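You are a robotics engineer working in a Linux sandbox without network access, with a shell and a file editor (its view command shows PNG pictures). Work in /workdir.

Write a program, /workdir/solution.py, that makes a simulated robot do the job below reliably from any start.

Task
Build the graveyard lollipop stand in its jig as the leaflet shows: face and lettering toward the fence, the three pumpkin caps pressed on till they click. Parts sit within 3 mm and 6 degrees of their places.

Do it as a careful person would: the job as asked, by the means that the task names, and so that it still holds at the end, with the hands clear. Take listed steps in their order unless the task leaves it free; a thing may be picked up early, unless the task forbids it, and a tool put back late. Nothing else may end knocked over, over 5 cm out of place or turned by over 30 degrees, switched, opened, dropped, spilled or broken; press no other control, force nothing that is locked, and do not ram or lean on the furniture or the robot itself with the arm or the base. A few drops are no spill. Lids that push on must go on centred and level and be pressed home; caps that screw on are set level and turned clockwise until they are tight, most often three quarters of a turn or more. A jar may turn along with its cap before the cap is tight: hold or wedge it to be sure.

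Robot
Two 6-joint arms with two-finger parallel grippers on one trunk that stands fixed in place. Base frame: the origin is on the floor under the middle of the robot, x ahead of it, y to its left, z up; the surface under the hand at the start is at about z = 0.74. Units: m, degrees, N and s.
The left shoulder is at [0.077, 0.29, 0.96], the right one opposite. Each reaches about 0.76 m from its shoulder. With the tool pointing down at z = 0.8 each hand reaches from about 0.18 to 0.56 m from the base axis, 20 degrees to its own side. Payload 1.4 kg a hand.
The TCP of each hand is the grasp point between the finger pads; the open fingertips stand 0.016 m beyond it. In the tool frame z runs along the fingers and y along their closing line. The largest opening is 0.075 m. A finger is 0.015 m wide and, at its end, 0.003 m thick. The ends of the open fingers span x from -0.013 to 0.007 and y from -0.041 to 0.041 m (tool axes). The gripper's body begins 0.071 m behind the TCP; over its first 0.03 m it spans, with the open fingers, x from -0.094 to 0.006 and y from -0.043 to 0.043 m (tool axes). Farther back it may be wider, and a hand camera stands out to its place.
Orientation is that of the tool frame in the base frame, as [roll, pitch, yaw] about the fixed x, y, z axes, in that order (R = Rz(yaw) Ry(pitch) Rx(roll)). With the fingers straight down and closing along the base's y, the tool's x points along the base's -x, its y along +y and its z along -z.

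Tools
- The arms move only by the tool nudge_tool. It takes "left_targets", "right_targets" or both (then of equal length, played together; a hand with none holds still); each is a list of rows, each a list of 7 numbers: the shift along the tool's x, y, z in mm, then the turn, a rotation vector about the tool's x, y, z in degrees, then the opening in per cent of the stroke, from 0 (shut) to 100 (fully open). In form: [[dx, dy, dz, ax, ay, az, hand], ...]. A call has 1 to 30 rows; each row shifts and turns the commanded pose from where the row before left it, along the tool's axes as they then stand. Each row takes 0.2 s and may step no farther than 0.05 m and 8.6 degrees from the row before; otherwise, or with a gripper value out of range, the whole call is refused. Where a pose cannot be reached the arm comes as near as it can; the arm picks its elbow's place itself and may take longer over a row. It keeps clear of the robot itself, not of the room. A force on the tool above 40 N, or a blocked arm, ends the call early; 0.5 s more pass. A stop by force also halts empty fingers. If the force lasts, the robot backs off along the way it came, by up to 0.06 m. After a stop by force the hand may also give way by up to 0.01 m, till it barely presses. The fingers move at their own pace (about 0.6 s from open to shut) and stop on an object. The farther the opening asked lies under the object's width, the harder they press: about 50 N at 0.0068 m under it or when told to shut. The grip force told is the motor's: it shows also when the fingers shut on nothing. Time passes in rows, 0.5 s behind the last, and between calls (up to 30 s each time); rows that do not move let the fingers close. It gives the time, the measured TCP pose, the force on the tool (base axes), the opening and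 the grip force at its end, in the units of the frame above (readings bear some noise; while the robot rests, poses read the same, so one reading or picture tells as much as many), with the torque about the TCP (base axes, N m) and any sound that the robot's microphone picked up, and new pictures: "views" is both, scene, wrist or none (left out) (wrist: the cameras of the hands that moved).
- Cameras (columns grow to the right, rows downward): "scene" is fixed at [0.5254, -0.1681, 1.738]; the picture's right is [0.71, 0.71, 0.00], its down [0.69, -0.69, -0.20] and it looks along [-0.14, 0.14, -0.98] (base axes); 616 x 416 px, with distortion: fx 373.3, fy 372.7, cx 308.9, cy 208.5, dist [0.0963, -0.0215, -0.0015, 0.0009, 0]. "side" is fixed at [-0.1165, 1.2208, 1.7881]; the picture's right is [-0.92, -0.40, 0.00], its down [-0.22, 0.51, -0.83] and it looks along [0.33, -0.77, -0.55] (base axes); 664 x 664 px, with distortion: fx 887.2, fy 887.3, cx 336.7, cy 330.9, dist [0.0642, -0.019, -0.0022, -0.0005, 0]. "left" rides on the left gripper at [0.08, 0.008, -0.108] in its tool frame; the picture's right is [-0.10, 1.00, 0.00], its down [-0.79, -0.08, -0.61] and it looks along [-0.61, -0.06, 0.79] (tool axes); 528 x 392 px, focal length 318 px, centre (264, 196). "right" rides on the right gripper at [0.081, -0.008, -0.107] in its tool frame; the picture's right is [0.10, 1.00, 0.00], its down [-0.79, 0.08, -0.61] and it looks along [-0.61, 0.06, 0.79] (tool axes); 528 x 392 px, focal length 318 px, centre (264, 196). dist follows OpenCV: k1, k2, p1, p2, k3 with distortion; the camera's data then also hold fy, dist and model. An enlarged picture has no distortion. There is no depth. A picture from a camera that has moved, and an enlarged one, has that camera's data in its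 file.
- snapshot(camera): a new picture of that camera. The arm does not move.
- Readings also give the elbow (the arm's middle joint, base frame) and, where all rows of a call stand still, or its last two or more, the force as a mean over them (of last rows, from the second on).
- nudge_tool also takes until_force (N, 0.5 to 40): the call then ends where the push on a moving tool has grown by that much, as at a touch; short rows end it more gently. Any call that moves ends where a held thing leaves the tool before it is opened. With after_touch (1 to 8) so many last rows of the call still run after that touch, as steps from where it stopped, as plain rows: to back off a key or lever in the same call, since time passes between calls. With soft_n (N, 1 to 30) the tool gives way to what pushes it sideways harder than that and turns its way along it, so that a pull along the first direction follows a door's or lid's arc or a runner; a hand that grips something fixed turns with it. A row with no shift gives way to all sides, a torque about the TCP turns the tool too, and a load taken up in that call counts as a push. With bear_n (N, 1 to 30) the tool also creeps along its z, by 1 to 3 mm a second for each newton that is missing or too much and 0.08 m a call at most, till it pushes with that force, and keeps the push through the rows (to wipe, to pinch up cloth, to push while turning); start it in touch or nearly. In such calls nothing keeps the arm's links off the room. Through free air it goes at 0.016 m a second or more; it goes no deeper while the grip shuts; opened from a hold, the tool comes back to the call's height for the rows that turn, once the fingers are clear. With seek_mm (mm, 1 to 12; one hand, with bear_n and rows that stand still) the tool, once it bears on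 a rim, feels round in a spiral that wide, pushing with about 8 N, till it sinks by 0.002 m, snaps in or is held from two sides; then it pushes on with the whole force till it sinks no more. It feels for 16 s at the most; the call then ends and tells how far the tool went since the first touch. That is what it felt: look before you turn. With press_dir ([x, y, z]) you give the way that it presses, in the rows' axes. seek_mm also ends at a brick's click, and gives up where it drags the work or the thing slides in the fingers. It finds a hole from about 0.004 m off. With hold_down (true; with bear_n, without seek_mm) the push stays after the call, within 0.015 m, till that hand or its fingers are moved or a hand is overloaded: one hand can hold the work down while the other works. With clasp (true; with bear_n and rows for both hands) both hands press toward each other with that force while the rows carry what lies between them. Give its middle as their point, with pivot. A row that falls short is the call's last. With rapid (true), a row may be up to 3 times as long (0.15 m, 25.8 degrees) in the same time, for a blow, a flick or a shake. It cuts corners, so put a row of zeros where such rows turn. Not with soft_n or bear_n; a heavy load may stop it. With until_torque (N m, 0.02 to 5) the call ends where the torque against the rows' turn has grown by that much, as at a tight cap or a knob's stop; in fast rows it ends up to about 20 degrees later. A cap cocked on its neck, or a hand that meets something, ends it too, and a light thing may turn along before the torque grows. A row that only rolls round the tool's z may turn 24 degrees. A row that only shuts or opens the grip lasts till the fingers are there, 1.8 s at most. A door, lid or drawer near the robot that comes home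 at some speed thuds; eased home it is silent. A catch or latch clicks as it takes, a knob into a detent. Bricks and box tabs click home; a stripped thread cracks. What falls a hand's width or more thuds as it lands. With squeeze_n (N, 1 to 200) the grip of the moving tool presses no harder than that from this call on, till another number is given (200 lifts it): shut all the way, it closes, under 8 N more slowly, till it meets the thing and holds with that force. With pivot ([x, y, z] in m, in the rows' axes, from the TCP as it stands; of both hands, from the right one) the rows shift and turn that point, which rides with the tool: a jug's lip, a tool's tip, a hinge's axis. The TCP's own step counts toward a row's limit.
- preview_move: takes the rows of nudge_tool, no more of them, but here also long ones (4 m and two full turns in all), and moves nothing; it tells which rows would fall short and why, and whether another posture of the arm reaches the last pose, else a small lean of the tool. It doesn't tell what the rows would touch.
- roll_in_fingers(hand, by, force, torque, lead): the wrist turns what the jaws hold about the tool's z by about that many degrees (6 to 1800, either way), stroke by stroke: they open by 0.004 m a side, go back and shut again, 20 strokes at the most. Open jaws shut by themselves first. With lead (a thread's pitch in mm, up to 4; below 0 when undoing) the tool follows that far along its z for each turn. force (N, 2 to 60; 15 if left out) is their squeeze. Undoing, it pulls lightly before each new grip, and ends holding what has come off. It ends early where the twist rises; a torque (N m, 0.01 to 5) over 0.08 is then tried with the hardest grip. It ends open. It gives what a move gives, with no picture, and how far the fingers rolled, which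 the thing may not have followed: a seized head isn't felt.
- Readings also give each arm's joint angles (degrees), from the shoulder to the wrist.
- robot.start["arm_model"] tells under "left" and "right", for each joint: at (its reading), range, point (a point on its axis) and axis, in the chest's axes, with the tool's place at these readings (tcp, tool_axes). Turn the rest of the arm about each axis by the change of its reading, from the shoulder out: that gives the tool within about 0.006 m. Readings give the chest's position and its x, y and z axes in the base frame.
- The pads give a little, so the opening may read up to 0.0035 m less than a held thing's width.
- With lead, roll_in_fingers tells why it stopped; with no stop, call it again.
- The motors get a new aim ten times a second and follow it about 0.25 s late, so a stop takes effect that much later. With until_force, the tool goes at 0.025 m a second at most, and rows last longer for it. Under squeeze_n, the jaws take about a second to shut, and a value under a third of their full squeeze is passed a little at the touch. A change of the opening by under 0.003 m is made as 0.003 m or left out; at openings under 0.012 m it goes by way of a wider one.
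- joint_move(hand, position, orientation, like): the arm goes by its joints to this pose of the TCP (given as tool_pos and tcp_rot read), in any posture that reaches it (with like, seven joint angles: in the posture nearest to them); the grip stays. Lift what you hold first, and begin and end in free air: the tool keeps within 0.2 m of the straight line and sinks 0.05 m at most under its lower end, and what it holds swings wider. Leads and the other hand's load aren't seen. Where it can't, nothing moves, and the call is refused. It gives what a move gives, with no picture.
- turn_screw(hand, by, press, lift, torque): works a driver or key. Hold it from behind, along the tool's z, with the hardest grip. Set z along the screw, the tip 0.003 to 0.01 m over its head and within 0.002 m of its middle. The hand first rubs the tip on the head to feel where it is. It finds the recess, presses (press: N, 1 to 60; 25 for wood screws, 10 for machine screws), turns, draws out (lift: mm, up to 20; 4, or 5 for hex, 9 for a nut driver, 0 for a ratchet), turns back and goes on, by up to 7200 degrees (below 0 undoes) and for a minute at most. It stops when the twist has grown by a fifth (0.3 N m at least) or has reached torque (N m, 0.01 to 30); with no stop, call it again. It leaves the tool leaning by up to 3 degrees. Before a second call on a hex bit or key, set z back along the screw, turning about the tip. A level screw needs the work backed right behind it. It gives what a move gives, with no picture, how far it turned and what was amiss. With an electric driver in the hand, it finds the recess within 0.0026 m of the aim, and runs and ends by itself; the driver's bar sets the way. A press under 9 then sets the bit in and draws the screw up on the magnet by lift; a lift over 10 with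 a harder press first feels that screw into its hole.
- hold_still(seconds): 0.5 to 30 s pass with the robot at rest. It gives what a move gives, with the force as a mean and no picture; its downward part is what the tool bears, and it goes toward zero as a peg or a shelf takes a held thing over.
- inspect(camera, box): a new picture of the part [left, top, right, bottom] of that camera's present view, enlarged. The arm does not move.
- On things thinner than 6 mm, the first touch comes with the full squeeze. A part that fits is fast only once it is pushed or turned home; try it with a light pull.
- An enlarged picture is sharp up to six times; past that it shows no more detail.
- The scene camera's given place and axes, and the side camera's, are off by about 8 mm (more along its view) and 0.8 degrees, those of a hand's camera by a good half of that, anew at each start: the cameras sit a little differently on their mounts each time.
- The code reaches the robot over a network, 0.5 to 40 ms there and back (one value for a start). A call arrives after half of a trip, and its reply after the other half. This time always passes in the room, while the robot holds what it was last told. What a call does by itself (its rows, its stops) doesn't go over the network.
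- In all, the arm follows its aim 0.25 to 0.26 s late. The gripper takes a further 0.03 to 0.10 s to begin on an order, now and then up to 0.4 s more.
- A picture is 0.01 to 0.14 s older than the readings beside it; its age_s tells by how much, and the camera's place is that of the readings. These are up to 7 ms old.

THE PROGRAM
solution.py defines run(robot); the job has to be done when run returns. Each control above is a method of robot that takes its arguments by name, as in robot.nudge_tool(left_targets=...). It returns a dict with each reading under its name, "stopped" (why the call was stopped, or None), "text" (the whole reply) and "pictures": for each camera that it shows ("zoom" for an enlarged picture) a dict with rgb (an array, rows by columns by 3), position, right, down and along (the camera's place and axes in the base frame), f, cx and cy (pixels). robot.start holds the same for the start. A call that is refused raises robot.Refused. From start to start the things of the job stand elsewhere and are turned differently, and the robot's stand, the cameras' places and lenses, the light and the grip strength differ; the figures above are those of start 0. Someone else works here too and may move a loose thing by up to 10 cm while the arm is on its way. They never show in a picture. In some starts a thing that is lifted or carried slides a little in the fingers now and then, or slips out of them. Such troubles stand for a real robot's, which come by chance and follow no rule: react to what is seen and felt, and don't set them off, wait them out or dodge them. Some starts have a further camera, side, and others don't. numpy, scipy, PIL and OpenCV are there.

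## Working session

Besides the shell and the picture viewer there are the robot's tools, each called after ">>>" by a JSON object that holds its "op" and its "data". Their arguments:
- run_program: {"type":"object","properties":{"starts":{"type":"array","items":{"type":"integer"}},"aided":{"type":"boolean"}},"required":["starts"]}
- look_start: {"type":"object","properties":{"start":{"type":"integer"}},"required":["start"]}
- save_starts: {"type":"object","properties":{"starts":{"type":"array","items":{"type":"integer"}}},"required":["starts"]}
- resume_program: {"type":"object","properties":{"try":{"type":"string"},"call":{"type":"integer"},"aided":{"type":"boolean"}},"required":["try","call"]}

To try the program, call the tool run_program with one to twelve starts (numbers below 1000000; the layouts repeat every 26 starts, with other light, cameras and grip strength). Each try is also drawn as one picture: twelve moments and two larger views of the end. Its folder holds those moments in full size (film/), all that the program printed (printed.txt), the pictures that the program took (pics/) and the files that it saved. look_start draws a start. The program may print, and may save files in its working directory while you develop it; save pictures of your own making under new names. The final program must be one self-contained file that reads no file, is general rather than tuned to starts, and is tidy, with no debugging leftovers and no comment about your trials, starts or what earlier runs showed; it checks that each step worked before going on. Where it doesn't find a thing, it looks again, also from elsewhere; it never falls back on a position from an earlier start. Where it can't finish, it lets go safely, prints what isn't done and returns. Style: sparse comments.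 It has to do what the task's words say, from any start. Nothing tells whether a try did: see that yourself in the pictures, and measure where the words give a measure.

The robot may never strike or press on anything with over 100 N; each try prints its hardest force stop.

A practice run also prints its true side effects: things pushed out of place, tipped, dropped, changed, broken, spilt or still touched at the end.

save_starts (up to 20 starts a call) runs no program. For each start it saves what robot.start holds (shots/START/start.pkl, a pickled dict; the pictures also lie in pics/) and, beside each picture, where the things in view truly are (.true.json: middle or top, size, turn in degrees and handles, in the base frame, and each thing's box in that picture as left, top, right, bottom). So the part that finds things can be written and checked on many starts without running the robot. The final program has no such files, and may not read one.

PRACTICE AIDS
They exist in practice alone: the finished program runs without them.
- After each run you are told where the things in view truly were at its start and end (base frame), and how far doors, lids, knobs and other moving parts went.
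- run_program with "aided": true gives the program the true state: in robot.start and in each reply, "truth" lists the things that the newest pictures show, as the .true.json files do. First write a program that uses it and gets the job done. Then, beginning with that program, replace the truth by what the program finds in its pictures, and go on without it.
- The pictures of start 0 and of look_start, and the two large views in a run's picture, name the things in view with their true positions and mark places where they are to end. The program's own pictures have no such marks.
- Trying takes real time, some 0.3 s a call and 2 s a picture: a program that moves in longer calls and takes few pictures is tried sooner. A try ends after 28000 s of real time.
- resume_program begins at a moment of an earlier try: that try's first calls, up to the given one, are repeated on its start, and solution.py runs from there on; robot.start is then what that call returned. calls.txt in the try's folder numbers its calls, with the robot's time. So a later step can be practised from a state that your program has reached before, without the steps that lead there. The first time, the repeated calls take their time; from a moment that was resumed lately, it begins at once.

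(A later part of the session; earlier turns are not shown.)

```bash
cd /workdir && cat src/40_room.py src/50_rig.py
```

```text
# --------------------------------------------------------------- clearance

FAR = 0.025
WIDE = 0.075


class Thing:
    """Something in the room; it counts as lost while its place is not known."""

    def __init__(self, kind, pose=None, shape=None):
        self.kind, self.pose, self.shape = kind, pose, shape or SHAPES[kind]
        self.lost = pose is None
        self.racked = self.handled = False

    def put(self, pose):
        self.pose, self.lost = pose, False


def fixture(pose, x, y, z, kind='fixture'):
    return Thing(kind, pose, Shape([('wood', block(x, y, z))]))


def zone(pose, x, y, z):
    """Space to keep out of; unlike a fixture it hides nothing."""
    return fixture(pose, x, y, z, 'zone')


def hand_spheres():
    """Rows of x, y, z, radius, and the side to which the sphere moves as the hand opens."""
    rows = []
    for z in (14.5, 11.5, 7.5, 2.5, -4, -11, -19, -29, -41, -56):
        r = np.interp(-z, (-16, 0, 13, 40, 56), (1.5, 3.25, 4.75, 9.5, 13.5))
        back = np.interp(-z, (-16, 32, 53), (-6, -50, -94))
        rows += [(x, side * r, z, r, side * 500) for x in np.linspace(back + r, 6 - r, 5) for side in (-1, 1)]
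    rows += [(x, y, -78, 14, 0) for x in np.linspace(-85, -3, 5) for y in np.linspace(-34, 34, 4)]
    rows += [(-44, 0, z, 33, 0) for z in (-112, -140, -168, -196)]
    rows += [(x, 0, -122, 12, 0) for x in (-5, 10, 25, 40, 55, 70)]
    rows += [(87, y, -119, 17, 0) for y in (-9, 9)]
    return np.array(rows) * MM


HAND = hand_spheres()
LIMBS = [np.array(rows) * MM for rows in (
    [(0, 0, z, 45) for z in (100, 180, 264)],
    [(-60, 0, z, 40) for z in (20, 75, 130, 185)],
    [(0, 0, 0, 45), (0, 0, 74, 38), (-40, 0, 74, 38), (-68, 0, 74, 38)])]
OUTERMOST = np.union1d(ConvexHull(HAND[:, :3] + WIDE * HAND[:, 4:] * (0, 1, 0)).vertices, np.arange(20, len(HAND), 7))
RADII = np.concatenate([HAND[:, 3]] + [limb[:, 3] for limb in LIMBS])


def hand_at(tool, opening):
    return apply(tool, HAND[:, :3] + np.asarray(opening)[..., None, None] * HAND[:, 4:] * (0, 1, 0))


def arm_at(arm, q, opening):
    *frames, tool = links(arm.hand, q, arm.stand)
    return np.concatenate([hand_at(tool, opening)] + [apply(M, limb[:, :3]) for M, limb in zip(frames, LIMBS)], -2)


def gap_to_own_arm(hand, q):
    """Gap that is left before the robot would hold the hand off its own upper arm and mount."""
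    upper, _, _, tool = links(hand, q)
    X = hand_at(np.eye(4), WIDE)[OUTERMOST]
    on_arm, on_mount = apply(inv(upper) @ tool, X), apply(tool, X) - mount(hand)
    return (np.minimum(norm(on_arm - np.clip(on_arm, 0, (0, 0, UPPER)), axis=-1) - 0.048,
                       norm(on_mount - np.clip(on_mount, (0, 0, -0.11), 0), axis=-1) - 0.065) - HAND[OUTERMOST, 3]).min(-1)


def gap_to_things(X, radii, things):
    """Least gap between each set of spheres and the things, up to FAR."""
    gap = np.full(len(X), FAR)
    if not len(X):
        return gap
    flat = X.reshape(-1, 3).astype(np.float32)
    tree = cKDTree(flat, balanced_tree=False, compact_nodes=False, leafsize=64)
    for thing in things:
        shape = thing.shape
        near = np.array(tree.query_ball_point(apply(thing.pose, shape.middle), shape.radius + radii.max() + FAR), int)
        local = apply(inv(thing.pose), flat[near].reshape(-1, 3))
        row, r = near // X.shape[1], radii[near % X.shape[1]]
        close = outside(local, shape.low, shape.high) - r < np.maximum(gap[row], 0)
        np.minimum.at(gap, row[close], shape.distance(local[close]) - r[close])
    return gap


def gap_to_spheres(X, radii, Y, other_radii):
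    """Least gap between each set of spheres and the spheres Y."""
    gap = np.empty(len(X))
    for i in range(0, len(X), 40):
        A = X[i:i + 40]
        squares = (A * A).sum(-1)[..., None] + (Y * Y).sum(-1) - 2 * A @ Y.T
        gap[i:i + 40] = ((np.sqrt(np.maximum(squares, 0)) - other_radii).min(-1) - radii).min(-1)
    return gap


def gap_to_room(X, radii, things):
    return np.minimum(gap_to_things(X, radii, things), (X[..., 2] - radii).min(-1) - TABLE_Z + 2 * MM)


def shaded(origin, X, Y, radii):
    """Which of the points X lie behind one of the spheres Y, seen from origin."""
    rays, to = unit(X - origin), Y - origin
    along = rays @ to.T
    return (((to * to).sum(1) - along ** 2 < radii ** 2) & (along > 0)
            & (along < norm(X - origin, axis=1)[:, None])).any(1)


# ------------------------------------------------------------------- robot

# Unknowns of an arm: joint zeros, sag under load, shift and turn of its camera and of its mount.
ARM_SPREAD = np.r_[1.2, 1.2, 1.2, 1.5, 1.5, 3.0, 0, 0.04, 0.12, 0.2, 0, 0,
                   [4 * MM] * 3, [0.45 * DEG] * 3, [2.5 * MM] * 3, 0.5 * DEG, 0.5 * DEG, 0]
BASE_SPREAD = np.array([0.02, 0.02, 1.5])
PLAY = 0.07
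LEVER = np.array([0.5, 0.5, 0.4, 0.25, 0.2, 0.1]) * DEG
FRICTION = np.array([0.2, 0.5, -0.7, 0.7, 0.5, 0.5])
STIFFNESS = np.array([80.0, 80, 80, 10, 10, 10]) * DEG
PARKED = np.array([0.0, -48, 124, 73, 90, 0])
RAISED = np.array([0.0, -30, 75, 25, 90, 0])


def true_joints(read, errors):
    return read + errors[..., :6] + errors[..., 6:12] * gravity(read)


def true_stand(hand, errors):
    at = frame(None, mount(hand))
    return at @ motion(errors[..., 18:]) @ inv(at)


def camera_pose(picture):
    axes = np.array([picture['right'], picture['down'], picture['along']]).T
    return frame(Rotation.from_matrix(axes).as_matrix(), picture['position'])


class Arm:
    def __init__(self, hand):
        self.hand = hand
        self.errors, self.stand = np.zeros(len(ARM_SPREAD)), np.eye(4)
        self.balance = np.ones(3)
        self.opening = WIDE
        self.held = self.grip = self.span = self.aim = None
        self.stopped = False

    def note(self, reply):
        def value(name):
            return np.array(reply[f'{self.hand}_{name}'], float)

        self.reading = frame(Rotation.from_euler('xyz', value('tcp_rot'), degrees=True).as_matrix(), value('tool_pos'))
        self.read = inverse(self.hand, self.reading)
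        if not self.read[2] > STRAIGHT + 4:
            self.read = np.delete(value('joint angles'), 2)
        self.width, self.force = float(value('grip_width')), value('ft_force')
        if self.held:
            self.held.pose = self.pose @ self.grip

    def forward(self, q):
        return forward(self.hand, q, self.stand)

    def inverse(self, pose):
        return inverse(self.hand, inv(self.stand) @ pose)

    @property
    def q(self):
        return true_joints(self.read, self.errors)

    @property
    def pose(self):
        return self.forward(self.q)

    @property
    def commanded(self):
        q = true_joints(inverse(self.hand, self.aim), self.errors)
        return q if np.isfinite(q).all() else self.q

    @property
    def lens(self):
        return LENS[self.hand] @ motion(self.errors[12:18])

    def as_read(self, q):
        read = 2 * q - true_joints(q, self.errors)
        return read + q - true_joints(read, self.errors)

    def leeway(self, q):
        """Room to each joint's limits, in degrees; other limits of the posture are scaled to count alike."""
        read = self.as_read(q)
        room = np.minimum(read - Q_LOW, Q_HIGH - read)
        room[..., 0] = np.minimum(room[..., 0], (wrist_radius(read) - 0.05) / 0.004)
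        elbow = np.array((read[..., 2] - STRAIGHT - 7) / 2.5)
        folded = (read[..., 2] > 118) & (room.min(-1) > -9)
        elbow[folded] = gap_to_own_arm(self.hand, read[folded]) / (0.8 * MM)
        room[..., 2] = np.minimum(room[..., 2], elbow)
        return np.nan_to_num(room, nan=-9)

    def strain(self, q):
        """Cost of postures: it grows toward the limits and is infinite past them."""
        room = self.leeway(q)
        return np.where(room.min(-1) > 0, np.exp(-np.abs(room) / 4).sum(-1), np.inf)

    def lean(self, force, point):
        """How far the joints have to be sent beyond their place to push with the force at the point."""
        wrench = np.r_[force, np.cross(point - self.pose[:3, 3], force)]
        return wrench @ jacobian(self.hand, self.q) / STIFFNESS

    def spheres(self, q=None, opening=None):
        """Centres and radii of the spheres round the arm and what it holds."""
        q = self.q if q is None else q
        X, radii = arm_at(self, q, self.width if opening is None else opening), RADII
        if self.held:
            skin = SKINS[self.held.kind]
            X = np.concatenate([X, apply(self.forward(q) @ self.grip, skin)], -2)
            radii = np.r_[radii, np.full(len(skin), MM)]
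        return X, radii

    def hold(self):
        return Grip(self, inv(self.grip), self.span)

    def blockers(self):
        half = shift(y=self.width / 2)
        return [(FINGER, self.pose @ half), (FINGER, self.pose @ np.diag([1, -1, 1, 1]) @ half), (PALM, self.pose)]


SKINS = {kind: shape.skin() for kind, shape in SHAPES.items()}


class Rig:
    """Both arms, their calibration against the base, and the things round them."""

    def __init__(self, robot):
        self.robot = robot
        self.arms = [Arm(hand) for hand in SIDE]
        self.clicked = False
        self.note(robot.start)
        for arm in self.arms:
            arm.aim = arm.reading
        self.things = [fixture(np.eye(4), (-130, 160), (-445, 445), (790, 854)),
                       zone(np.eye(4), (-130, 164), (-449, 449), (786, 858)),
                       zone(np.eye(4), (-130, 10), (-50, 50), (850, 1800))]
        self.base = None
        self.sightings = []
        self.z = np.zeros(3 + 2 * len(ARM_SPREAD))
        self.root = np.eye(len(self.z))

    def note(self, reply):
        for arm in self.arms:
            arm.note(reply)
        self.clicked |= any(sound in str(reply.get('heard')) for sound in ('snap', 'click'))
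        return reply

    def other(self, arm):
        return self.arms[arm is self.arms[0]]

    def loose(self, *but):
        """The things whose place is known and that no hand holds."""
        held = [arm.held for arm in self.arms]
        return [thing for thing in self.things if not thing.lost and thing not in (*but, *held)]

    # Calibration

    def unknowns(self, z, arm):
        n = len(ARM_SPREAD)
        x, y, turn = np.moveaxis(z[..., :3] * BASE_SPREAD, -1, 0)
        first = 3 + n * self.arms.index(arm)
        return shift(x, y) @ self.first_base @ rz(turn), z[..., first:first + n] * ARM_SPREAD

    def camera_on_base(self, z, arm, read):
        base, errors = self.unknowns(z, arm)
        tool = forward(arm.hand, true_joints(read, errors), true_stand(arm.hand, errors))
        return inv(base) @ tool @ LENS[arm.hand] @ motion(errors[..., 12:18])

    def sensitivity(self, arm, read):
        """Change of the camera's pose, in its own axes, with the unknowns and with the joints' play."""
        back = inv(self.camera_on_base(self.z, arm, read))
        by_z = twist(back @ self.camera_on_base(self.z + 0.01 * np.eye(len(self.z)), arm, read)).T / 0.01
        return by_z, twist(back @ self.camera_on_base(self.z, arm, read + PLAY * np.eye(6))).T

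    def eye(self, arm):
        by_z, by_play = self.sensitivity(arm, arm.read)
        A = np.c_[1.5 * by_z @ self.root, 1.5 * by_play, np.diag([0.5 * MM] * 3 + [0.1 * DEG] * 3)]
        pose = arm.pose @ arm.lens
        guess = Guess(pose, about=pose)
        guess.root = np.linalg.cholesky(A @ A.T)
        return Eye(guess, arm.balance, self.hands())

    def learn(self, arm, eye):
        """Refits the unknowns with one more sighting of the base."""
        A = np.c_[adjoint(inv(eye.pose)) @ eye.guess.gain(), self.sensitivity(arm, arm.read)[1]]
        whiten = np.linalg.inv(np.linalg.cholesky(A @ A.T + np.diag([0.2 * MM] * 3 + [0.03 * DEG] * 3) ** 2))
        self.sightings.append((arm, arm.read, inv(eye.pose) @ self.base.pose, whiten))
        self.adjust()

    def adjust(self):
        for _ in range(3):
            H, g = np.eye(len(self.z)), -self.z
            for seer, read, back, whiten in self.sightings:
                off = whiten @ twist(back @ self.camera_on_base(self.z, seer, read))
                J = whiten @ self.sensitivity(seer, read)[0]
                weight = 1 / np.sqrt(1 + (off @ off / 20) ** 2)
                H, g = H + weight * J.T @ J, g - weight * J.T @ off
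            self.z = self.z + np.linalg.solve(H, g)
        self.root = np.linalg.cholesky(np.linalg.inv(H))
        for arm in self.arms:
            self.base.pose, arm.errors = self.unknowns(self.z, arm)
            arm.stand = true_stand(arm.hand, arm.errors)

    # Pictures

    def hands(self):
        return [blocker for arm in self.arms for blocker in arm.blockers()]

    def blockers(self, *but):
        return [(thing.shape, thing.pose) for thing in self.things
                if thing not in but and thing.kind != 'zone' and not thing.lost]

    def wait(self):
        self.note(self.robot.hold_still(seconds=0.5))

    def look(self, arm):
        self.wait()
        return View(self.robot.snapshot(camera=arm.hand)['pictures'][arm.hand], self.eye(arm))

    def enlarge(self, camera, view, X, most=4.0):
        """An enlarged picture of the part of a view that shows the points X, or None."""
        uv = view.project(X)
        if not view.shows(uv, 0).any():
            return None
        uv = np.clip(uv, 0, view.size)
        size = view.size * max(((uv.max(0) - uv.min(0) + 16) / view.size).max(), 1 / most)
        if size[0] > 0.8 * view.size[0]:
            return None
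        corner = np.clip((uv.max(0) + uv.min(0) - size) / 2, 0, view.size - size)
        box = [int(v) for v in (*corner, *(corner + size))]
        return View(self.robot.inspect(camera=camera, box=box)['pictures']['zoom'], view.eye)

    # Motion

    def clearance(self, arm, q, opening=None, things=None, apart=0.012):
        X, radii = arm.spheres(q, opening)
        return np.minimum(gap_to_room(X, radii, self.loose() if things is None else things),
                          gap_to_spheres(X, radii, *self.other(arm).spheres()) - apart)

    def send(self, arm, aims, **options):
        """Plays commanded poses."""
        steps = twist(inv(np.concatenate([arm.aim[None], aims[:-1]])) @ aims) / np.repeat([MM, DEG], 3)
        rows = []
        for step in steps:
            count = int(max(norm(step[:3]) / 48, norm(step[3:]) / 8.4)) + 1
            parts = motion(np.arange(count + 1)[:, None] / count * step * np.repeat([MM, DEG], 3))
            rows += list(twist(inv(parts[:-1]) @ parts[1:]) / np.repeat([MM, DEG], 3))
        rows = np.c_[rows, np.full(len(rows), 100 * arm.opening / WIDE)]
        for i in range(0, len(rows), 30):
            try:
                reply = self.note(self.robot.nudge_tool(**{arm.hand + '_targets': rows[i:i + 30].tolist()}, **options))
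            except self.robot.Refused as refusal:
                raise Trouble(f'a move was refused: {refusal}') from None
            arm.aim = arm.aim @ functools.reduce(np.matmul, motion(rows[i:i + 30, :6] * np.repeat([MM, DEG], 3)))
            if reply['stopped']:
                arm.aim, arm.stopped = arm.reading, True
                raise Trouble(f"the {arm.hand} arm was stopped: {reply['stopped']}")

    def follow(self, arm, path, tremble=0.0, fade=1.8):
        """Follows joint angles. A tremble, which dies away at the end, keeps the joints' friction from biasing them."""
        tail = np.r_[np.arange(fade, 0.1, -0.2), 0, 0]
        sway = np.r_[np.full(len(path), tremble), tail] * (-1) ** np.arange(len(path) + len(tail))
        path = np.vstack([path] + [path[-1]] * len(tail)) + sway[:, None] * FRICTION
        self.send(arm, forward(arm.hand, arm.as_read(path)))

    def straight(self, arm, pose, step):
        """Joint angles along the straight way from the commanded pose."""
        start = arm.forward(arm.commanded)
        way = twist(inv(start) @ pose)
        count = int(max(norm(way[:3]) / step, norm(way[3:]) / DEG / 4)) + 1
        path = arm.inverse(between(start, pose, count))
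        if np.isnan(path).any():
            raise Trouble('out of reach')
        return path

    def line(self, arm, pose, step=0.008, tremble=1.0, fade=1.2):
        self.follow(arm, self.straight(arm, pose, step), tremble, fade)

    def miss(self, arm, pose):
        off = twist(inv(arm.pose) @ pose)
        return norm(off[:3]) + 0.05 * norm(off[3:])

    def settle(self, arm, pose, within=1.0 * MM, tries=3, fade=1.8):
        """Moves to a pose in free air, making up for where the arm comes to rest."""
        for _ in range(tries):
            if self.miss(arm, pose) < within:
                break
            self.line(arm, pose, fade=fade)
            arm.aim = arm.reading

    def set_opening(self, arm, opening, **options):
        opening = float(np.clip(opening, 0, WIDE))
        if opening != arm.opening:
            arm.opening = opening
            self.send(arm, np.array([arm.aim] * 3), **options)

    def waypoints(self, arm, ends):
        """Postures that may serve on the way between two others."""
        tools = arm.forward(ends)
        aside = np.repeat(tools, 12, 0)
        aside[:, :3, 3] += RNG.uniform((-0.03, -0.06, 0.01), (0.08, 0.06, 0.1), (24, 3))
        offsets = [shift(z=h) @ tools for h in (0.03, 0.07, 0.13)] + [tools @ shift(z=-d) for d in (0.04, 0.09)]
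        blend = RNG.uniform(0, 1, (36, 1))
        high = blend * ends[0] + (1 - blend) * ends[1] + RNG.normal((0, -20, 0, 0, 0, 0), (15, 15, 18, 15, 15, 30), (36, 6))
        raised = [ends - (0, a, b, 0, 0, 0) for a, b in ((8, 0), (18, 0), (25, -15), (40, -25), (0, 15), (10, 25))]
        nodes = np.vstack([arm.inverse(np.concatenate([aside, *offsets])), *raised, high, PARKED, RAISED])
        return nodes[np.isfinite(arm.strain(nodes))]

    def way_out(self, arm, q, opening):
        """Small steps that back the hand out of a cramped posture."""
        way, leeway = [q], min(arm.leeway(q).min(), 0)
        while len(way) < 16 and self.clearance(arm, way[-1][None], opening)[0] < 0.015:
            steps = way[-1] + unit(RNG.standard_normal((150, 6))) * 0.007 / LEVER
            steps = steps[arm.leeway(steps).min(1) >= leeway]
            if not len(steps):
                break
            tool = arm.forward(way[-1])
            moved = arm.forward(steps)[:, :3, 3] - tool[:3, 3]
            way.append(steps[np.argmax(self.clearance(arm, steps, opening) + 0.15 * moved @ (UP - tool[:3, 2]))])
        return np.array(way)

    def route(self, arm, goal):
        """Joint waypoints of a free way to the goal, or None."""
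        opening = arm.width if arm.held else max(arm.width, arm.opening)
        way = self.connect(arm, np.array([arm.q, goal]), opening, 1.5 * MM)
        for slack in (1.5, 3, 5):
            if way is None:
                first, last = (self.way_out(arm, q, opening) for q in (arm.q, goal))
                way = self.connect(arm, np.array([first[-1], last[-1]]), opening, slack * MM)
                way = way if way is None else np.vstack([first[:-1], way, last[-2::-1]])
        return way

    def connect(self, arm, ends, opening, slack):
        nodes = self.waypoints(arm, ends)
        nodes = np.vstack([ends, nodes[self.clearance(arm, nodes, opening) > 0.004]])
        at_ends, leeway = self.clearance(arm, ends, opening), min(arm.leeway(ends).min(), 0) - 1
        length = norm((nodes[:, None] - nodes) * LEVER, axis=2) + 0.03
        free = set()

        def blocked(i, j):
            q = np.linspace(nodes[i], nodes[j], int(length[i, j] / 0.008))
            need = (at_ends + 0.15 * norm((q[:, None] - ends) * LEVER, axis=2)).min(1)
            return (arm.leeway(q).min() < leeway
                    or (self.clearance(arm, q, opening) < np.minimum(need, 0.015) - slack).any())

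        for _ in range(200):
            before = dijkstra(length, indices=0, return_predecessors=True)[1]
            if before[1] < 0:
                break
            way = [1]
            while way[0]:
                way.insert(0, before[way[0]])
            for i, j in zip(way, way[1:]):
                if (i, j) not in free and blocked(i, j):
                    length[i, j] = length[j, i] = np.inf
                    break
                free.add((i, j))
            else:
                return nodes[way]
        return None

    def draw_out(self, arm):
        """Lifts the held part straight out of whatever it sits in."""
        lifts = shift(z=np.arange(0, 0.16, 0.005))
        lifts = lifts[np.isfinite(arm.inverse(lifts @ arm.pose)).all(1).cumprod() > 0]
        skins = apply(lifts @ arm.held.pose, SKINS[arm.held.kind])
        gaps = np.minimum(gap_to_things(skins, np.zeros(skins.shape[1]), self.loose()), 4 * MM)
        if len(gaps) and gaps[0] < 1 * MM:
            self.line(arm, lifts[gaps.argmax()] @ arm.pose, 0.004)

    def move(self, arm, goal):
        """Takes the arm to joint angles by a free way, parking the other arm if it is in the way."""
        if not np.isfinite(goal).all():
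            raise Trouble('out of reach')
        if arm.held:
            self.draw_out(arm)
        other = self.other(arm)
        crowded = gap_to_spheres(*arm.spheres(goal[None]), *other.spheres())[0] < 0.012
        way = None if crowded else self.route(arm, goal)
        if way is None and norm((other.q - PARKED) * LEVER) > 0.02:
            self.travel(other, self.route(other, PARKED))
            way = self.route(arm, goal)
        self.travel(arm, way)

    def travel(self, arm, way):
        if way is None:
            raise Trouble('no free way for the arm')
        path = []
        for a, b in zip(way, way[1:]):
            tools = arm.forward(np.linspace(a, b, 21))
            steps = twist(inv(tools[:-1]) @ tools[1:])
            count = int(20 * max(norm(steps[:, :3], axis=1).max() / 0.03, norm(steps[:, 3:], axis=1).max() / DEG / 7)) + 2
            share = np.linspace(0, 1, count + 1)[1:, None]
            path += [a + (b - a) * share, b[None]]
        path = np.vstack([way[0], *path])
        self.follow(arm, path[1:])
        arm.aim = arm.reading
        if self.miss(arm, arm.forward(way[-1])) > 0.025:
            self.follow(arm, path[norm((path - arm.q) * LEVER, axis=1).argmin()::-1])
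            arm.aim = arm.reading
            raise Trouble('the arm fell short')

    def park(self, arm):
        if norm((arm.q - PARKED) * LEVER) > 0.02:
            self.move(arm, PARKED)

    def vantages(self, arm, point, distances, count=600, tilts=(-15, 60), lift=0.25):
        """Random postures from which the hand's camera has the point in view, clear of the fingers."""
        toward = point - mount(arm.hand)
        yaw = np.arctan2(toward[1], toward[0]) / DEG + RNG.uniform(-90, 90, count)
        tools = tool_pose(yaw, RNG.uniform(*tilts, count), RNG.uniform(-110, 110, count) * RNG.uniform(0, 1, count) ** 0.5)
        spot = unit(np.array([0, -lift, 1])) * RNG.uniform(*distances, (count, 1))
        tools[:, :3, 3] = point - (tools @ arm.lens @ frame(None, spot))[:, :3, 3]
        q = arm.inverse(tools)
        return q[arm.strain(q) < 0.6]
```

```bash
cd /workdir && cat src/55_calibrate.py src/60_bench.py src/65_survey.py
```

```text
# ------------------------------------------------------------- calibration

def straightened(picture):
    K = np.array([[picture['f'], 0, picture['cx'] - 0.5], [0, picture.get('fy', picture['f']), picture['cy'] - 0.5], [0, 0, 1]])
    square = K.copy()
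    square[1, 1] = picture['f']
    return dict(picture, rgb=cv2.undistort(picture['rgb'], K, np.array(picture.get('dist', np.zeros(5))), None, square))


def greenish(rgb):
    logs = np.log(cv2.GaussianBlur(rgb, (0, 0), 1.0) + 8.0)
    return (logs[..., 1] - logs[..., 0] > 0.03) & (logs[..., 1] - logs[..., 2] > 0.2)


def find_base(picture):
    """The base's pose in a scene picture and that camera's colour balance, or None."""
    pose = camera_pose(picture)
    count, labels, stats, _ = cv2.connectedComponentsWithStats(greenish(picture['rgb']).astype(np.uint8))
    best = None
    for k in 1 + np.argsort(-stats[1:, cv2.CC_STAT_AREA])[:6]:
        balance = BASE_RGB / np.median(picture['rgb'][labels == k], 0)
        view = View(picture, Eye(Guess(pose), balance))
        X = view.ground(np.argwhere(labels == k)[:, ::-1] + 0.5, BASE_Z)
        middle, sides, turn = cv2.minAreaRect(X[:, :2].astype(np.float32))
        if not (0.09 < min(sides) < 0.2 and 0.15 < max(sides) < 0.32):
            continue
        turn = (turn + 90 * (sides[0] > sides[1]) + 90) % 180 - 90
        fit = Fit(SHAPES['base'], Guess(shift(*middle, BASE_Z) @ rz(turn), (15, 15, 10), (0.5, 0.5, 4)), [view])
        if fit.support > (best[0] if best else 0.55):
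            best = fit.support, shift(*fit.pose[:2, 3], BASE_Z) @ rz(heading(fit.pose)), balance
    return best and best[1:]


def next_vantage(rig, arm, first):
    """The view of the base that tells most about the unknowns."""
    q = rig.vantages(arm, rig.base.pose[:3, 3], (0.3, 0.38) if first else (0.2, 0.34), 3000, (-20, 50), 0.1)
    local = apply(inv(arm.forward(q) @ arm.lens), apply(rig.base.pose, SKINS['base']))
    framed = (np.abs(local[..., :2] / local[..., 2:]) < (0.75, 0.55)).all(-1).mean(1)
    q = q[framed > (0.9 if first else 0.75)][:300]
    q = q[rig.clearance(arm, q) > 0.015][:40]
    noise = np.array([1 * MM] * 3 + [0.2 * DEG] * 3)[:, None]
    gains = []
    for each in q:
        A = rig.sensitivity(arm, arm.as_read(each))[0] @ rig.root / noise
        gains.append(np.linalg.slogdet(np.eye(6) + A @ A.T)[1] - 1.0 * norm((each - arm.q) * LEVER))
    if not gains:
        raise Trouble('no view of the base')
    return q[np.argmax(gains)]


def calibrate(rig, arm, wanted=12):
    seen = 0
    for _ in range(2 * wanted):
        rig.move(arm, next_vantage(rig, arm, seen < 2))
        view = rig.look(arm)
        green = greenish(view.raw)
        if seen < 3 and green.mean() > 0.05:
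            arm.balance = BASE_RGB / np.median(view.raw[green], 0)
        root = view.eye.guess.root
        view.eye.guess.root = np.linalg.cholesky(root @ root.T + np.diag([4 * MM] * 3 + [1 * DEG] * 3) ** 2)
        view = View(view.picture, Eye(view.eye.guess, arm.balance, rig.hands()))
        if sight(view.eye, rig.base.shape, rig.base.pose, [view], least=0.7):
            rig.learn(arm, view.eye)
            seen += 1
            if seen == wanted:
                return
    raise Trouble(f'the {arm.hand} camera does not make out the base')


# ------------------------------------------------------------------- bench

STICK_DEPTH = 20
RACK_PLACES = {kind: shift(*np.array(place) * MM) for kind, place in {
    'round': (-103.5, -40, 0), 'pointed': (-103.5, 40, 0), 'cross': (-34.5, -40, 0), 'ghost': (-34.5, 40, 0),
    'pegged': (34.5, 0, 0), 'forked': (102.5, 0, -13.5)}.items()}


class Step:
    """A part's place on the base, how far above it the way in begins, and the steps whose parts it goes onto."""

    def __init__(self, kind, place, z, rise, on=(), turn=0):
        self.kind, self.rise, self.on = kind, rise * MM, on
        self.at = shift(place[0] * MM, place[1] * MM, z * MM) @ rz(turn)
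        self.part = None
        self.done = self.clicked = False
        self.relays = self.reseats = 0

    def goal(self, base):
        if len(self.on) == 1:
            return self.on[0].part.pose @ inv(self.on[0].at) @ self.at
        if self.on:
            tops = apply(inv(base), [apply(step.part.pose, (0, 0, step.part.shape.high[2])) for step in self.on])
            along = tops[-1] - tops[0]
            return base @ shift(*tops.mean(0)[:2], self.at[2, 3]) @ rz(-np.arctan2(along[0], along[1]) / DEG)
        return base @ self.at


def leaflet_steps():
    pegged = Step('pegged', SLOTS['pegged'], 0, 15)
    posts = [Step('post', place, 0, 14) for place in POST_HOLES]
    return ([pegged, Step('forked', SLOTS['pegged'], 0, 128, [pegged], 90)]
            + [Step(kind, place, -STICK_DEPTH, STICK_DEPTH) for kind, place in STICK_HOLES.items()]
            + [Step(kind, SLOTS[kind], 0, 15) for kind in ('ghost', 'round', 'pointed', 'cross')]
            + posts + [Step('rail', POST_HOLES[1], 22, 20, posts)]
            + [Step('cap', place, 31, 11, [post]) for place, post in zip(POST_HOLES, posts)])


def surroundings(base):
    """The jig, the wall and the neighbouring bench space."""
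    return [zone(base, (-84, 84), (-104, 104), (-30, -10)), zone(base, (-50, 50), (-144, 144), (-30, -10)),
            zone(base, (-500, 500), (-520, -420), (-30, 900)),
            zone(base, (-160, 400), (372, 800), (-30, 50)), zone(base, (150, 500), (395, 800), (-30, 320))]


# ------------------------------------------------------------------ survey

BENCH = (-0.37, 0.24), (-0.42, 0.37)
UPRIGHT, ON_BACK, ON_FRONT = np.eye(4), ry(90), ry(-90)

# Per kind: its most telling material, how high that sits on it (mm), and the ways in which it comes to rest.
LOOKS = {
    'pegged': ('bark', 35, [UPRIGHT, ON_BACK]), 'forked': ('bark', 90, [UPRIGHT, ON_BACK]),
    'ghost': ('white', 40, [UPRIGHT, ON_BACK, ON_FRONT]), 'cross': ('stone', 49, [UPRIGHT, ON_BACK]),
    'round': ('stone', 30, [UPRIGHT, ON_BACK]), 'pointed': ('stone', 30, [UPRIGHT, ON_BACK]),
    'post': ('black', 11, [UPRIGHT, ON_BACK]), 'rail': ('black', 4.5, [UPRIGHT, ON_BACK]),
    'cap': ('orange', 9, [UPRIGHT, ON_BACK, ry(145)]), 'leaflet': ('paper', 20, [ry(28.7)]),
    'rack': ('pine', 0, [UPRIGHT]), 'tray': ('pine', 0, [UPRIGHT]),
    **{colour: (colour, 90, [ry(83)]) for colour in STICK_HOLES},
}


def mosaic(robot, wide, X, zoom=3):
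    """One sharp picture, pieced together from enlargements, of the part of the scene view that shows the points X."""
    uv = wide.project(X)
    uv = uv[wide.shows(uv, 0)]
    low, high = np.floor(uv.min(0)), np.ceil(uv.max(0))
    size = tuple(int(v) for v in zoom * (high - low))
    f, centre = zoom * wide.f, zoom * (wide.centre - low)

    def paste(picture, canvas):
        k = f / picture['f']
        corner = centre - 0.5 - k * (np.array([picture['cx'], picture['cy']]) - 0.5)
        return cv2.warpAffine(picture['rgb'], np.c_[k * np.eye(2), corner], size, canvas, cv2.INTER_LINEAR,
                              cv2.BORDER_TRANSPARENT)

    canvas = paste(wide.picture, np.zeros((*size[::-1], 3), np.uint8))
    tile = wide.size / zoom
    rows = np.floor((uv[:, 1] - low[1]) / (tile[1] - 6))
    for row in np.unique(rows):
        u = uv[rows == row, 0]
        for left in np.arange(u.min(), u.max() + 1, tile[0] - 6):
            corner = np.clip((left - 3, low[1] + row * (tile[1] - 6) - 3), 0, wide.size - tile)
            box = [int(v) for v in (*corner, *(corner + tile))]
            canvas = paste(robot.inspect(camera='scene', box=box)['pictures']['zoom'], canvas)
    return View({'rgb': canvas, 'f': f, 'cx': centre[0], 'cy': centre[1]}, wide.eye)


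def anchor(kind):
    return np.array([0, 0, LOOKS[kind][1] * MM])


def rested(kind, turn):
    """The pose, so turned, in which a thing stands on the level zero with its anchor over the origin."""
    pose = turn @ frame(None, -anchor(kind))
    return shift(z=-apply(pose, np.vstack(SHAPES[kind].corners))[:, 2].min()) @ pose


def ground_level(X, supports, inset=0.0):
    """Height of the bench, or of the flat-topped things on it, under the points."""
    level = np.full(X.shape[:-1], TABLE_Z)
    for thing in supports:
        over = (np.abs(apply(inv(thing.pose), X)[..., :2]) < thing.shape.high[:2] - inset).all(-1)
        level[over] = np.maximum(level[over], thing.pose[2, 3])
    return level


def draped(kind, pose, supports):
    """A lying pose, tilted onto whatever it would cut through."""
    a, b = grid(np.arange(-40, 41, 4), np.arange(-40, 41, 4))
    about = frame(None, apply(pose, anchor(kind)))
    poses = about @ rx(a) @ ry(b) @ inv(about) @ pose
    X = apply(poses, SKINS[kind][::2])
    lift = (ground_level(X, supports, 0.002) - X[..., 2]).max(1)
    if pose[2, 2] > 0.7 or lift[len(a) // 2] < 0.003:
        return pose
    k = (lift + 0.1 * MM * np.hypot(a, b)).argmin()
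    return shift(z=lift[k]) @ poses[k]


def likely_poses(thing, view, spots, blockers, turns, yaws=None, count=6):
    """The best few resting poses for a thing, by a sweep over the spots (points on what it may lie on)."""
    kind, shape, material = thing.kind, thing.shape, LOOKS[thing.kind][0]
    size = norm(np.vstack(shape.corners) - anchor(kind), axis=1).max()
    origin, found = view.eye.pose[:3, 3], []
    for turn in turns:
        rest = rested(kind, turn)
        X = spots + apply(rest, anchor(kind))
        uv = view.project(X)
        ij = np.clip(uv, 0, view.size - 1).astype(int)
        fitting = view.colour(material, 2)[ij[:, 1], ij[:, 0]] * view.shows(uv)
        keep = np.argsort(-fitting)[:6000]
        keep = keep[fitting[keep] > (0.25 if material != 'pine' else -1)]
        keep = keep[~hidden(origin, X[keep], [*blockers, *view.eye.blockers])]
        cells = np.floor(spots[keep, :2] / 0.16) @ (1, 100)
        period = 360 / len(PINCHES[kind][1]) if kind in PINCHES and turn is UPRIGHT else 360
        for cell in np.unique(cells):
            at = spots[keep[cells == cell]]
            middle = at[norm(at - at.mean(0), axis=1).argmin()]
            blur = (3 if size < 0.04 else 6) * max(1, round(view.f * MM / norm(middle - origin)))
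            for yaw in np.arange(0, period, max(5, 0.008 / size / DEG)) if yaws is None else yaws:
                outline = Outline(shape, frame(None, middle) @ rz(yaw) @ rest, view, (), 60, 300)
                if len(outline):
                    poses = frame(None, at) @ rz(yaw) @ rest
                    score = outline.score(poses, blur) / len(outline)
                    found += [(score[k], poses[k]) for k in np.argsort(-score)[:4]]
    best = []
    for _, pose in sorted(found, key=lambda entry: -entry[0])[:400]:
        corners = apply(pose, box_points(shape.low, shape.high))
        if all(norm(corners - other, axis=1).max() > 0.008 + size / 5 for _, other in best):
            best.append((pose, corners))
    return [pose for pose, _ in best[:count]]


def best_fit(thing, poses, views, blockers, mm=(3, 3, 1), degrees=(1.5, 1.5, 3)):
    """The fit, begun at one of the poses, that agrees best with the views; None if there is no fair one."""
    fits = [Fit(thing.shape, Guess(pose, mm, degrees, frame(None, apply(pose, anchor(thing.kind)))), views, blockers)
            for pose in poses]
    return max((fit for fit in fits if fit.support > 0.5 and fit.points > 20), key=lambda fit: fit.merit, default=None)


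class Survey:
    """Keeps track of the things on the bench with the scene camera."""

    AREAS = {'leaflet': ((0.06, 0.28), (-0.22, 0.22)), 'rack': ((-0.28, 0.14), (-0.38, -0.16)),
             'tray': ((-0.28, 0.18), (0.14, 0.36))}

    def __init__(self, rig, parts, camera, balance):
        self.rig, self.parts, self.camera, self.balance = rig, parts, camera, balance
        self.holders = {kind: Thing(kind) for kind in self.AREAS}
        self.blocks = Thing('blocks')
        self.phantoms = []
        for part in parts:
            part.racked = part.kind in RACK_PLACES
        rig.things += [*self.holders.values(), self.blocks, *parts]

    def view(self):
        """The whole bench, with the camera's pose tied to the base."""
        rig = self.rig
        picture = straightened(rig.robot.snapshot(camera='scene')['pictures']['scene'])
        eye = Eye(Guess(self.camera, (3, 3, 8), 0.6), self.balance, rig.hands())
        view = mosaic(rig.robot, View(picture, eye), self.spots(*BENCH, 0.02))
        if sight(eye, rig.base.shape, rig.base.pose, [view], rig.blockers(rig.base)):
            self.camera = eye.pose
        return view

    def supports(self):
        return [thing for thing in self.rig.loose() if thing.kind in ('base', 'rack', 'tray')]

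    def spots(self, xs, ys, step, supports=()):
        """A grid, given in the base's frame, on the bench and the supports."""
        x, y = grid(np.arange(*xs, step), np.arange(*ys, step))
        X = apply(self.rig.base.pose, np.c_[x, y, 0 * x])
        return np.c_[X[:, :2], ground_level(X, supports)]

    def confirm(self, thing, view):
        """Marks a thing as lost if the view shows that it has left its place."""
        if not thing.lost:
            guess = Guess(thing.pose, 1.5, 1.0, frame(None, apply(thing.pose, thing.shape.middle)))
            fit = Fit(thing.shape, guess, [view], self.rig.blockers(thing))
            moved = norm(apply(fit.pose, thing.shape.middle) - guess.about[:3, 3]) > 0.005
            thing.lost = fit.points > 20 and (fit.support < 0.4 or moved)

    def find_holder(self, holder, view):
        racked = [part for part in self.parts if part.racked and holder.kind == 'rack']
        pieces = [(material, apply(pose, corners) / MM)
                  for shape, pose in [(holder.shape, np.eye(4))] + [(part.shape, RACK_PLACES[part.kind]) for part in racked]
                  for material, corners in zip(shape.materials, shape.corners)]
        loaded = Thing(holder.kind, shape=Shape(pieces, floor=-1)) if racked else holder
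        blockers = self.rig.blockers(holder, *racked)
        poses = likely_poses(loaded, view, self.spots(*self.AREAS[holder.kind], 0.006), blockers, LOOKS[holder.kind][2],
                             np.arange(-36, 37, 3), 4)
        fit = best_fit(loaded, poses, [view], blockers, (3, 3, 0.5), (0.3, 0.3, 3))
        if fit:
            holder.put(fit.pose)
            for part in racked:
                part.put(fit.pose @ RACK_PLACES[part.kind])
        elif holder.pose is not None:
            holder.lost = False

    def find(self, part, view):
        """Searches a view for a part."""
        spots, turns = self.spots(*BENCH, 0.003, self.supports()), LOOKS[part.kind][2]
        blocked = part.kind == 'rail' and not part.handled
        if blocked:
            spots[:, 2] = TABLE_Z - self.blocks.shape.low[2]
        blockers = self.rig.blockers(self.blocks)
        poses = likely_poses(part, view, spots, blockers, turns[:1] if part.kind in ('cap', 'rail') else turns)
        poses = [draped(part.kind, pose, self.supports()) for pose in poses
                 if all(kind != part.kind or norm(apply(pose, anchor(kind)) - at) > 0.01 for kind, at in self.phantoms)]
        fit = best_fit(part, poses, [view], blockers)
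        self.trace(part, fit)
        if fit and fit.merit > 0.42:
            part.put(fit.pose)
            part.racked = False
            if blocked:
                self.blocks.put(fit.pose)

    def trace(self, *what):
        pass

    def update(self, view, wanted):
        """Checks the holders and the wanted parts, and searches for those that are not where they were."""
        for thing in [*self.holders.values(), *wanted]:
            self.confirm(thing, view)
        racked = [part for part in wanted if part.racked]
        self.holders['rack'].lost |= bool(racked) and all(part.lost for part in racked)
        for holder in self.holders.values():
            if holder.lost:
                self.find_holder(holder, view)
                for part in racked:
                    self.confirm(part, view)
        for part in sorted(wanted, key=lambda part: -part.shape.radius):
            if part.lost:
                self.find(part, view)
```

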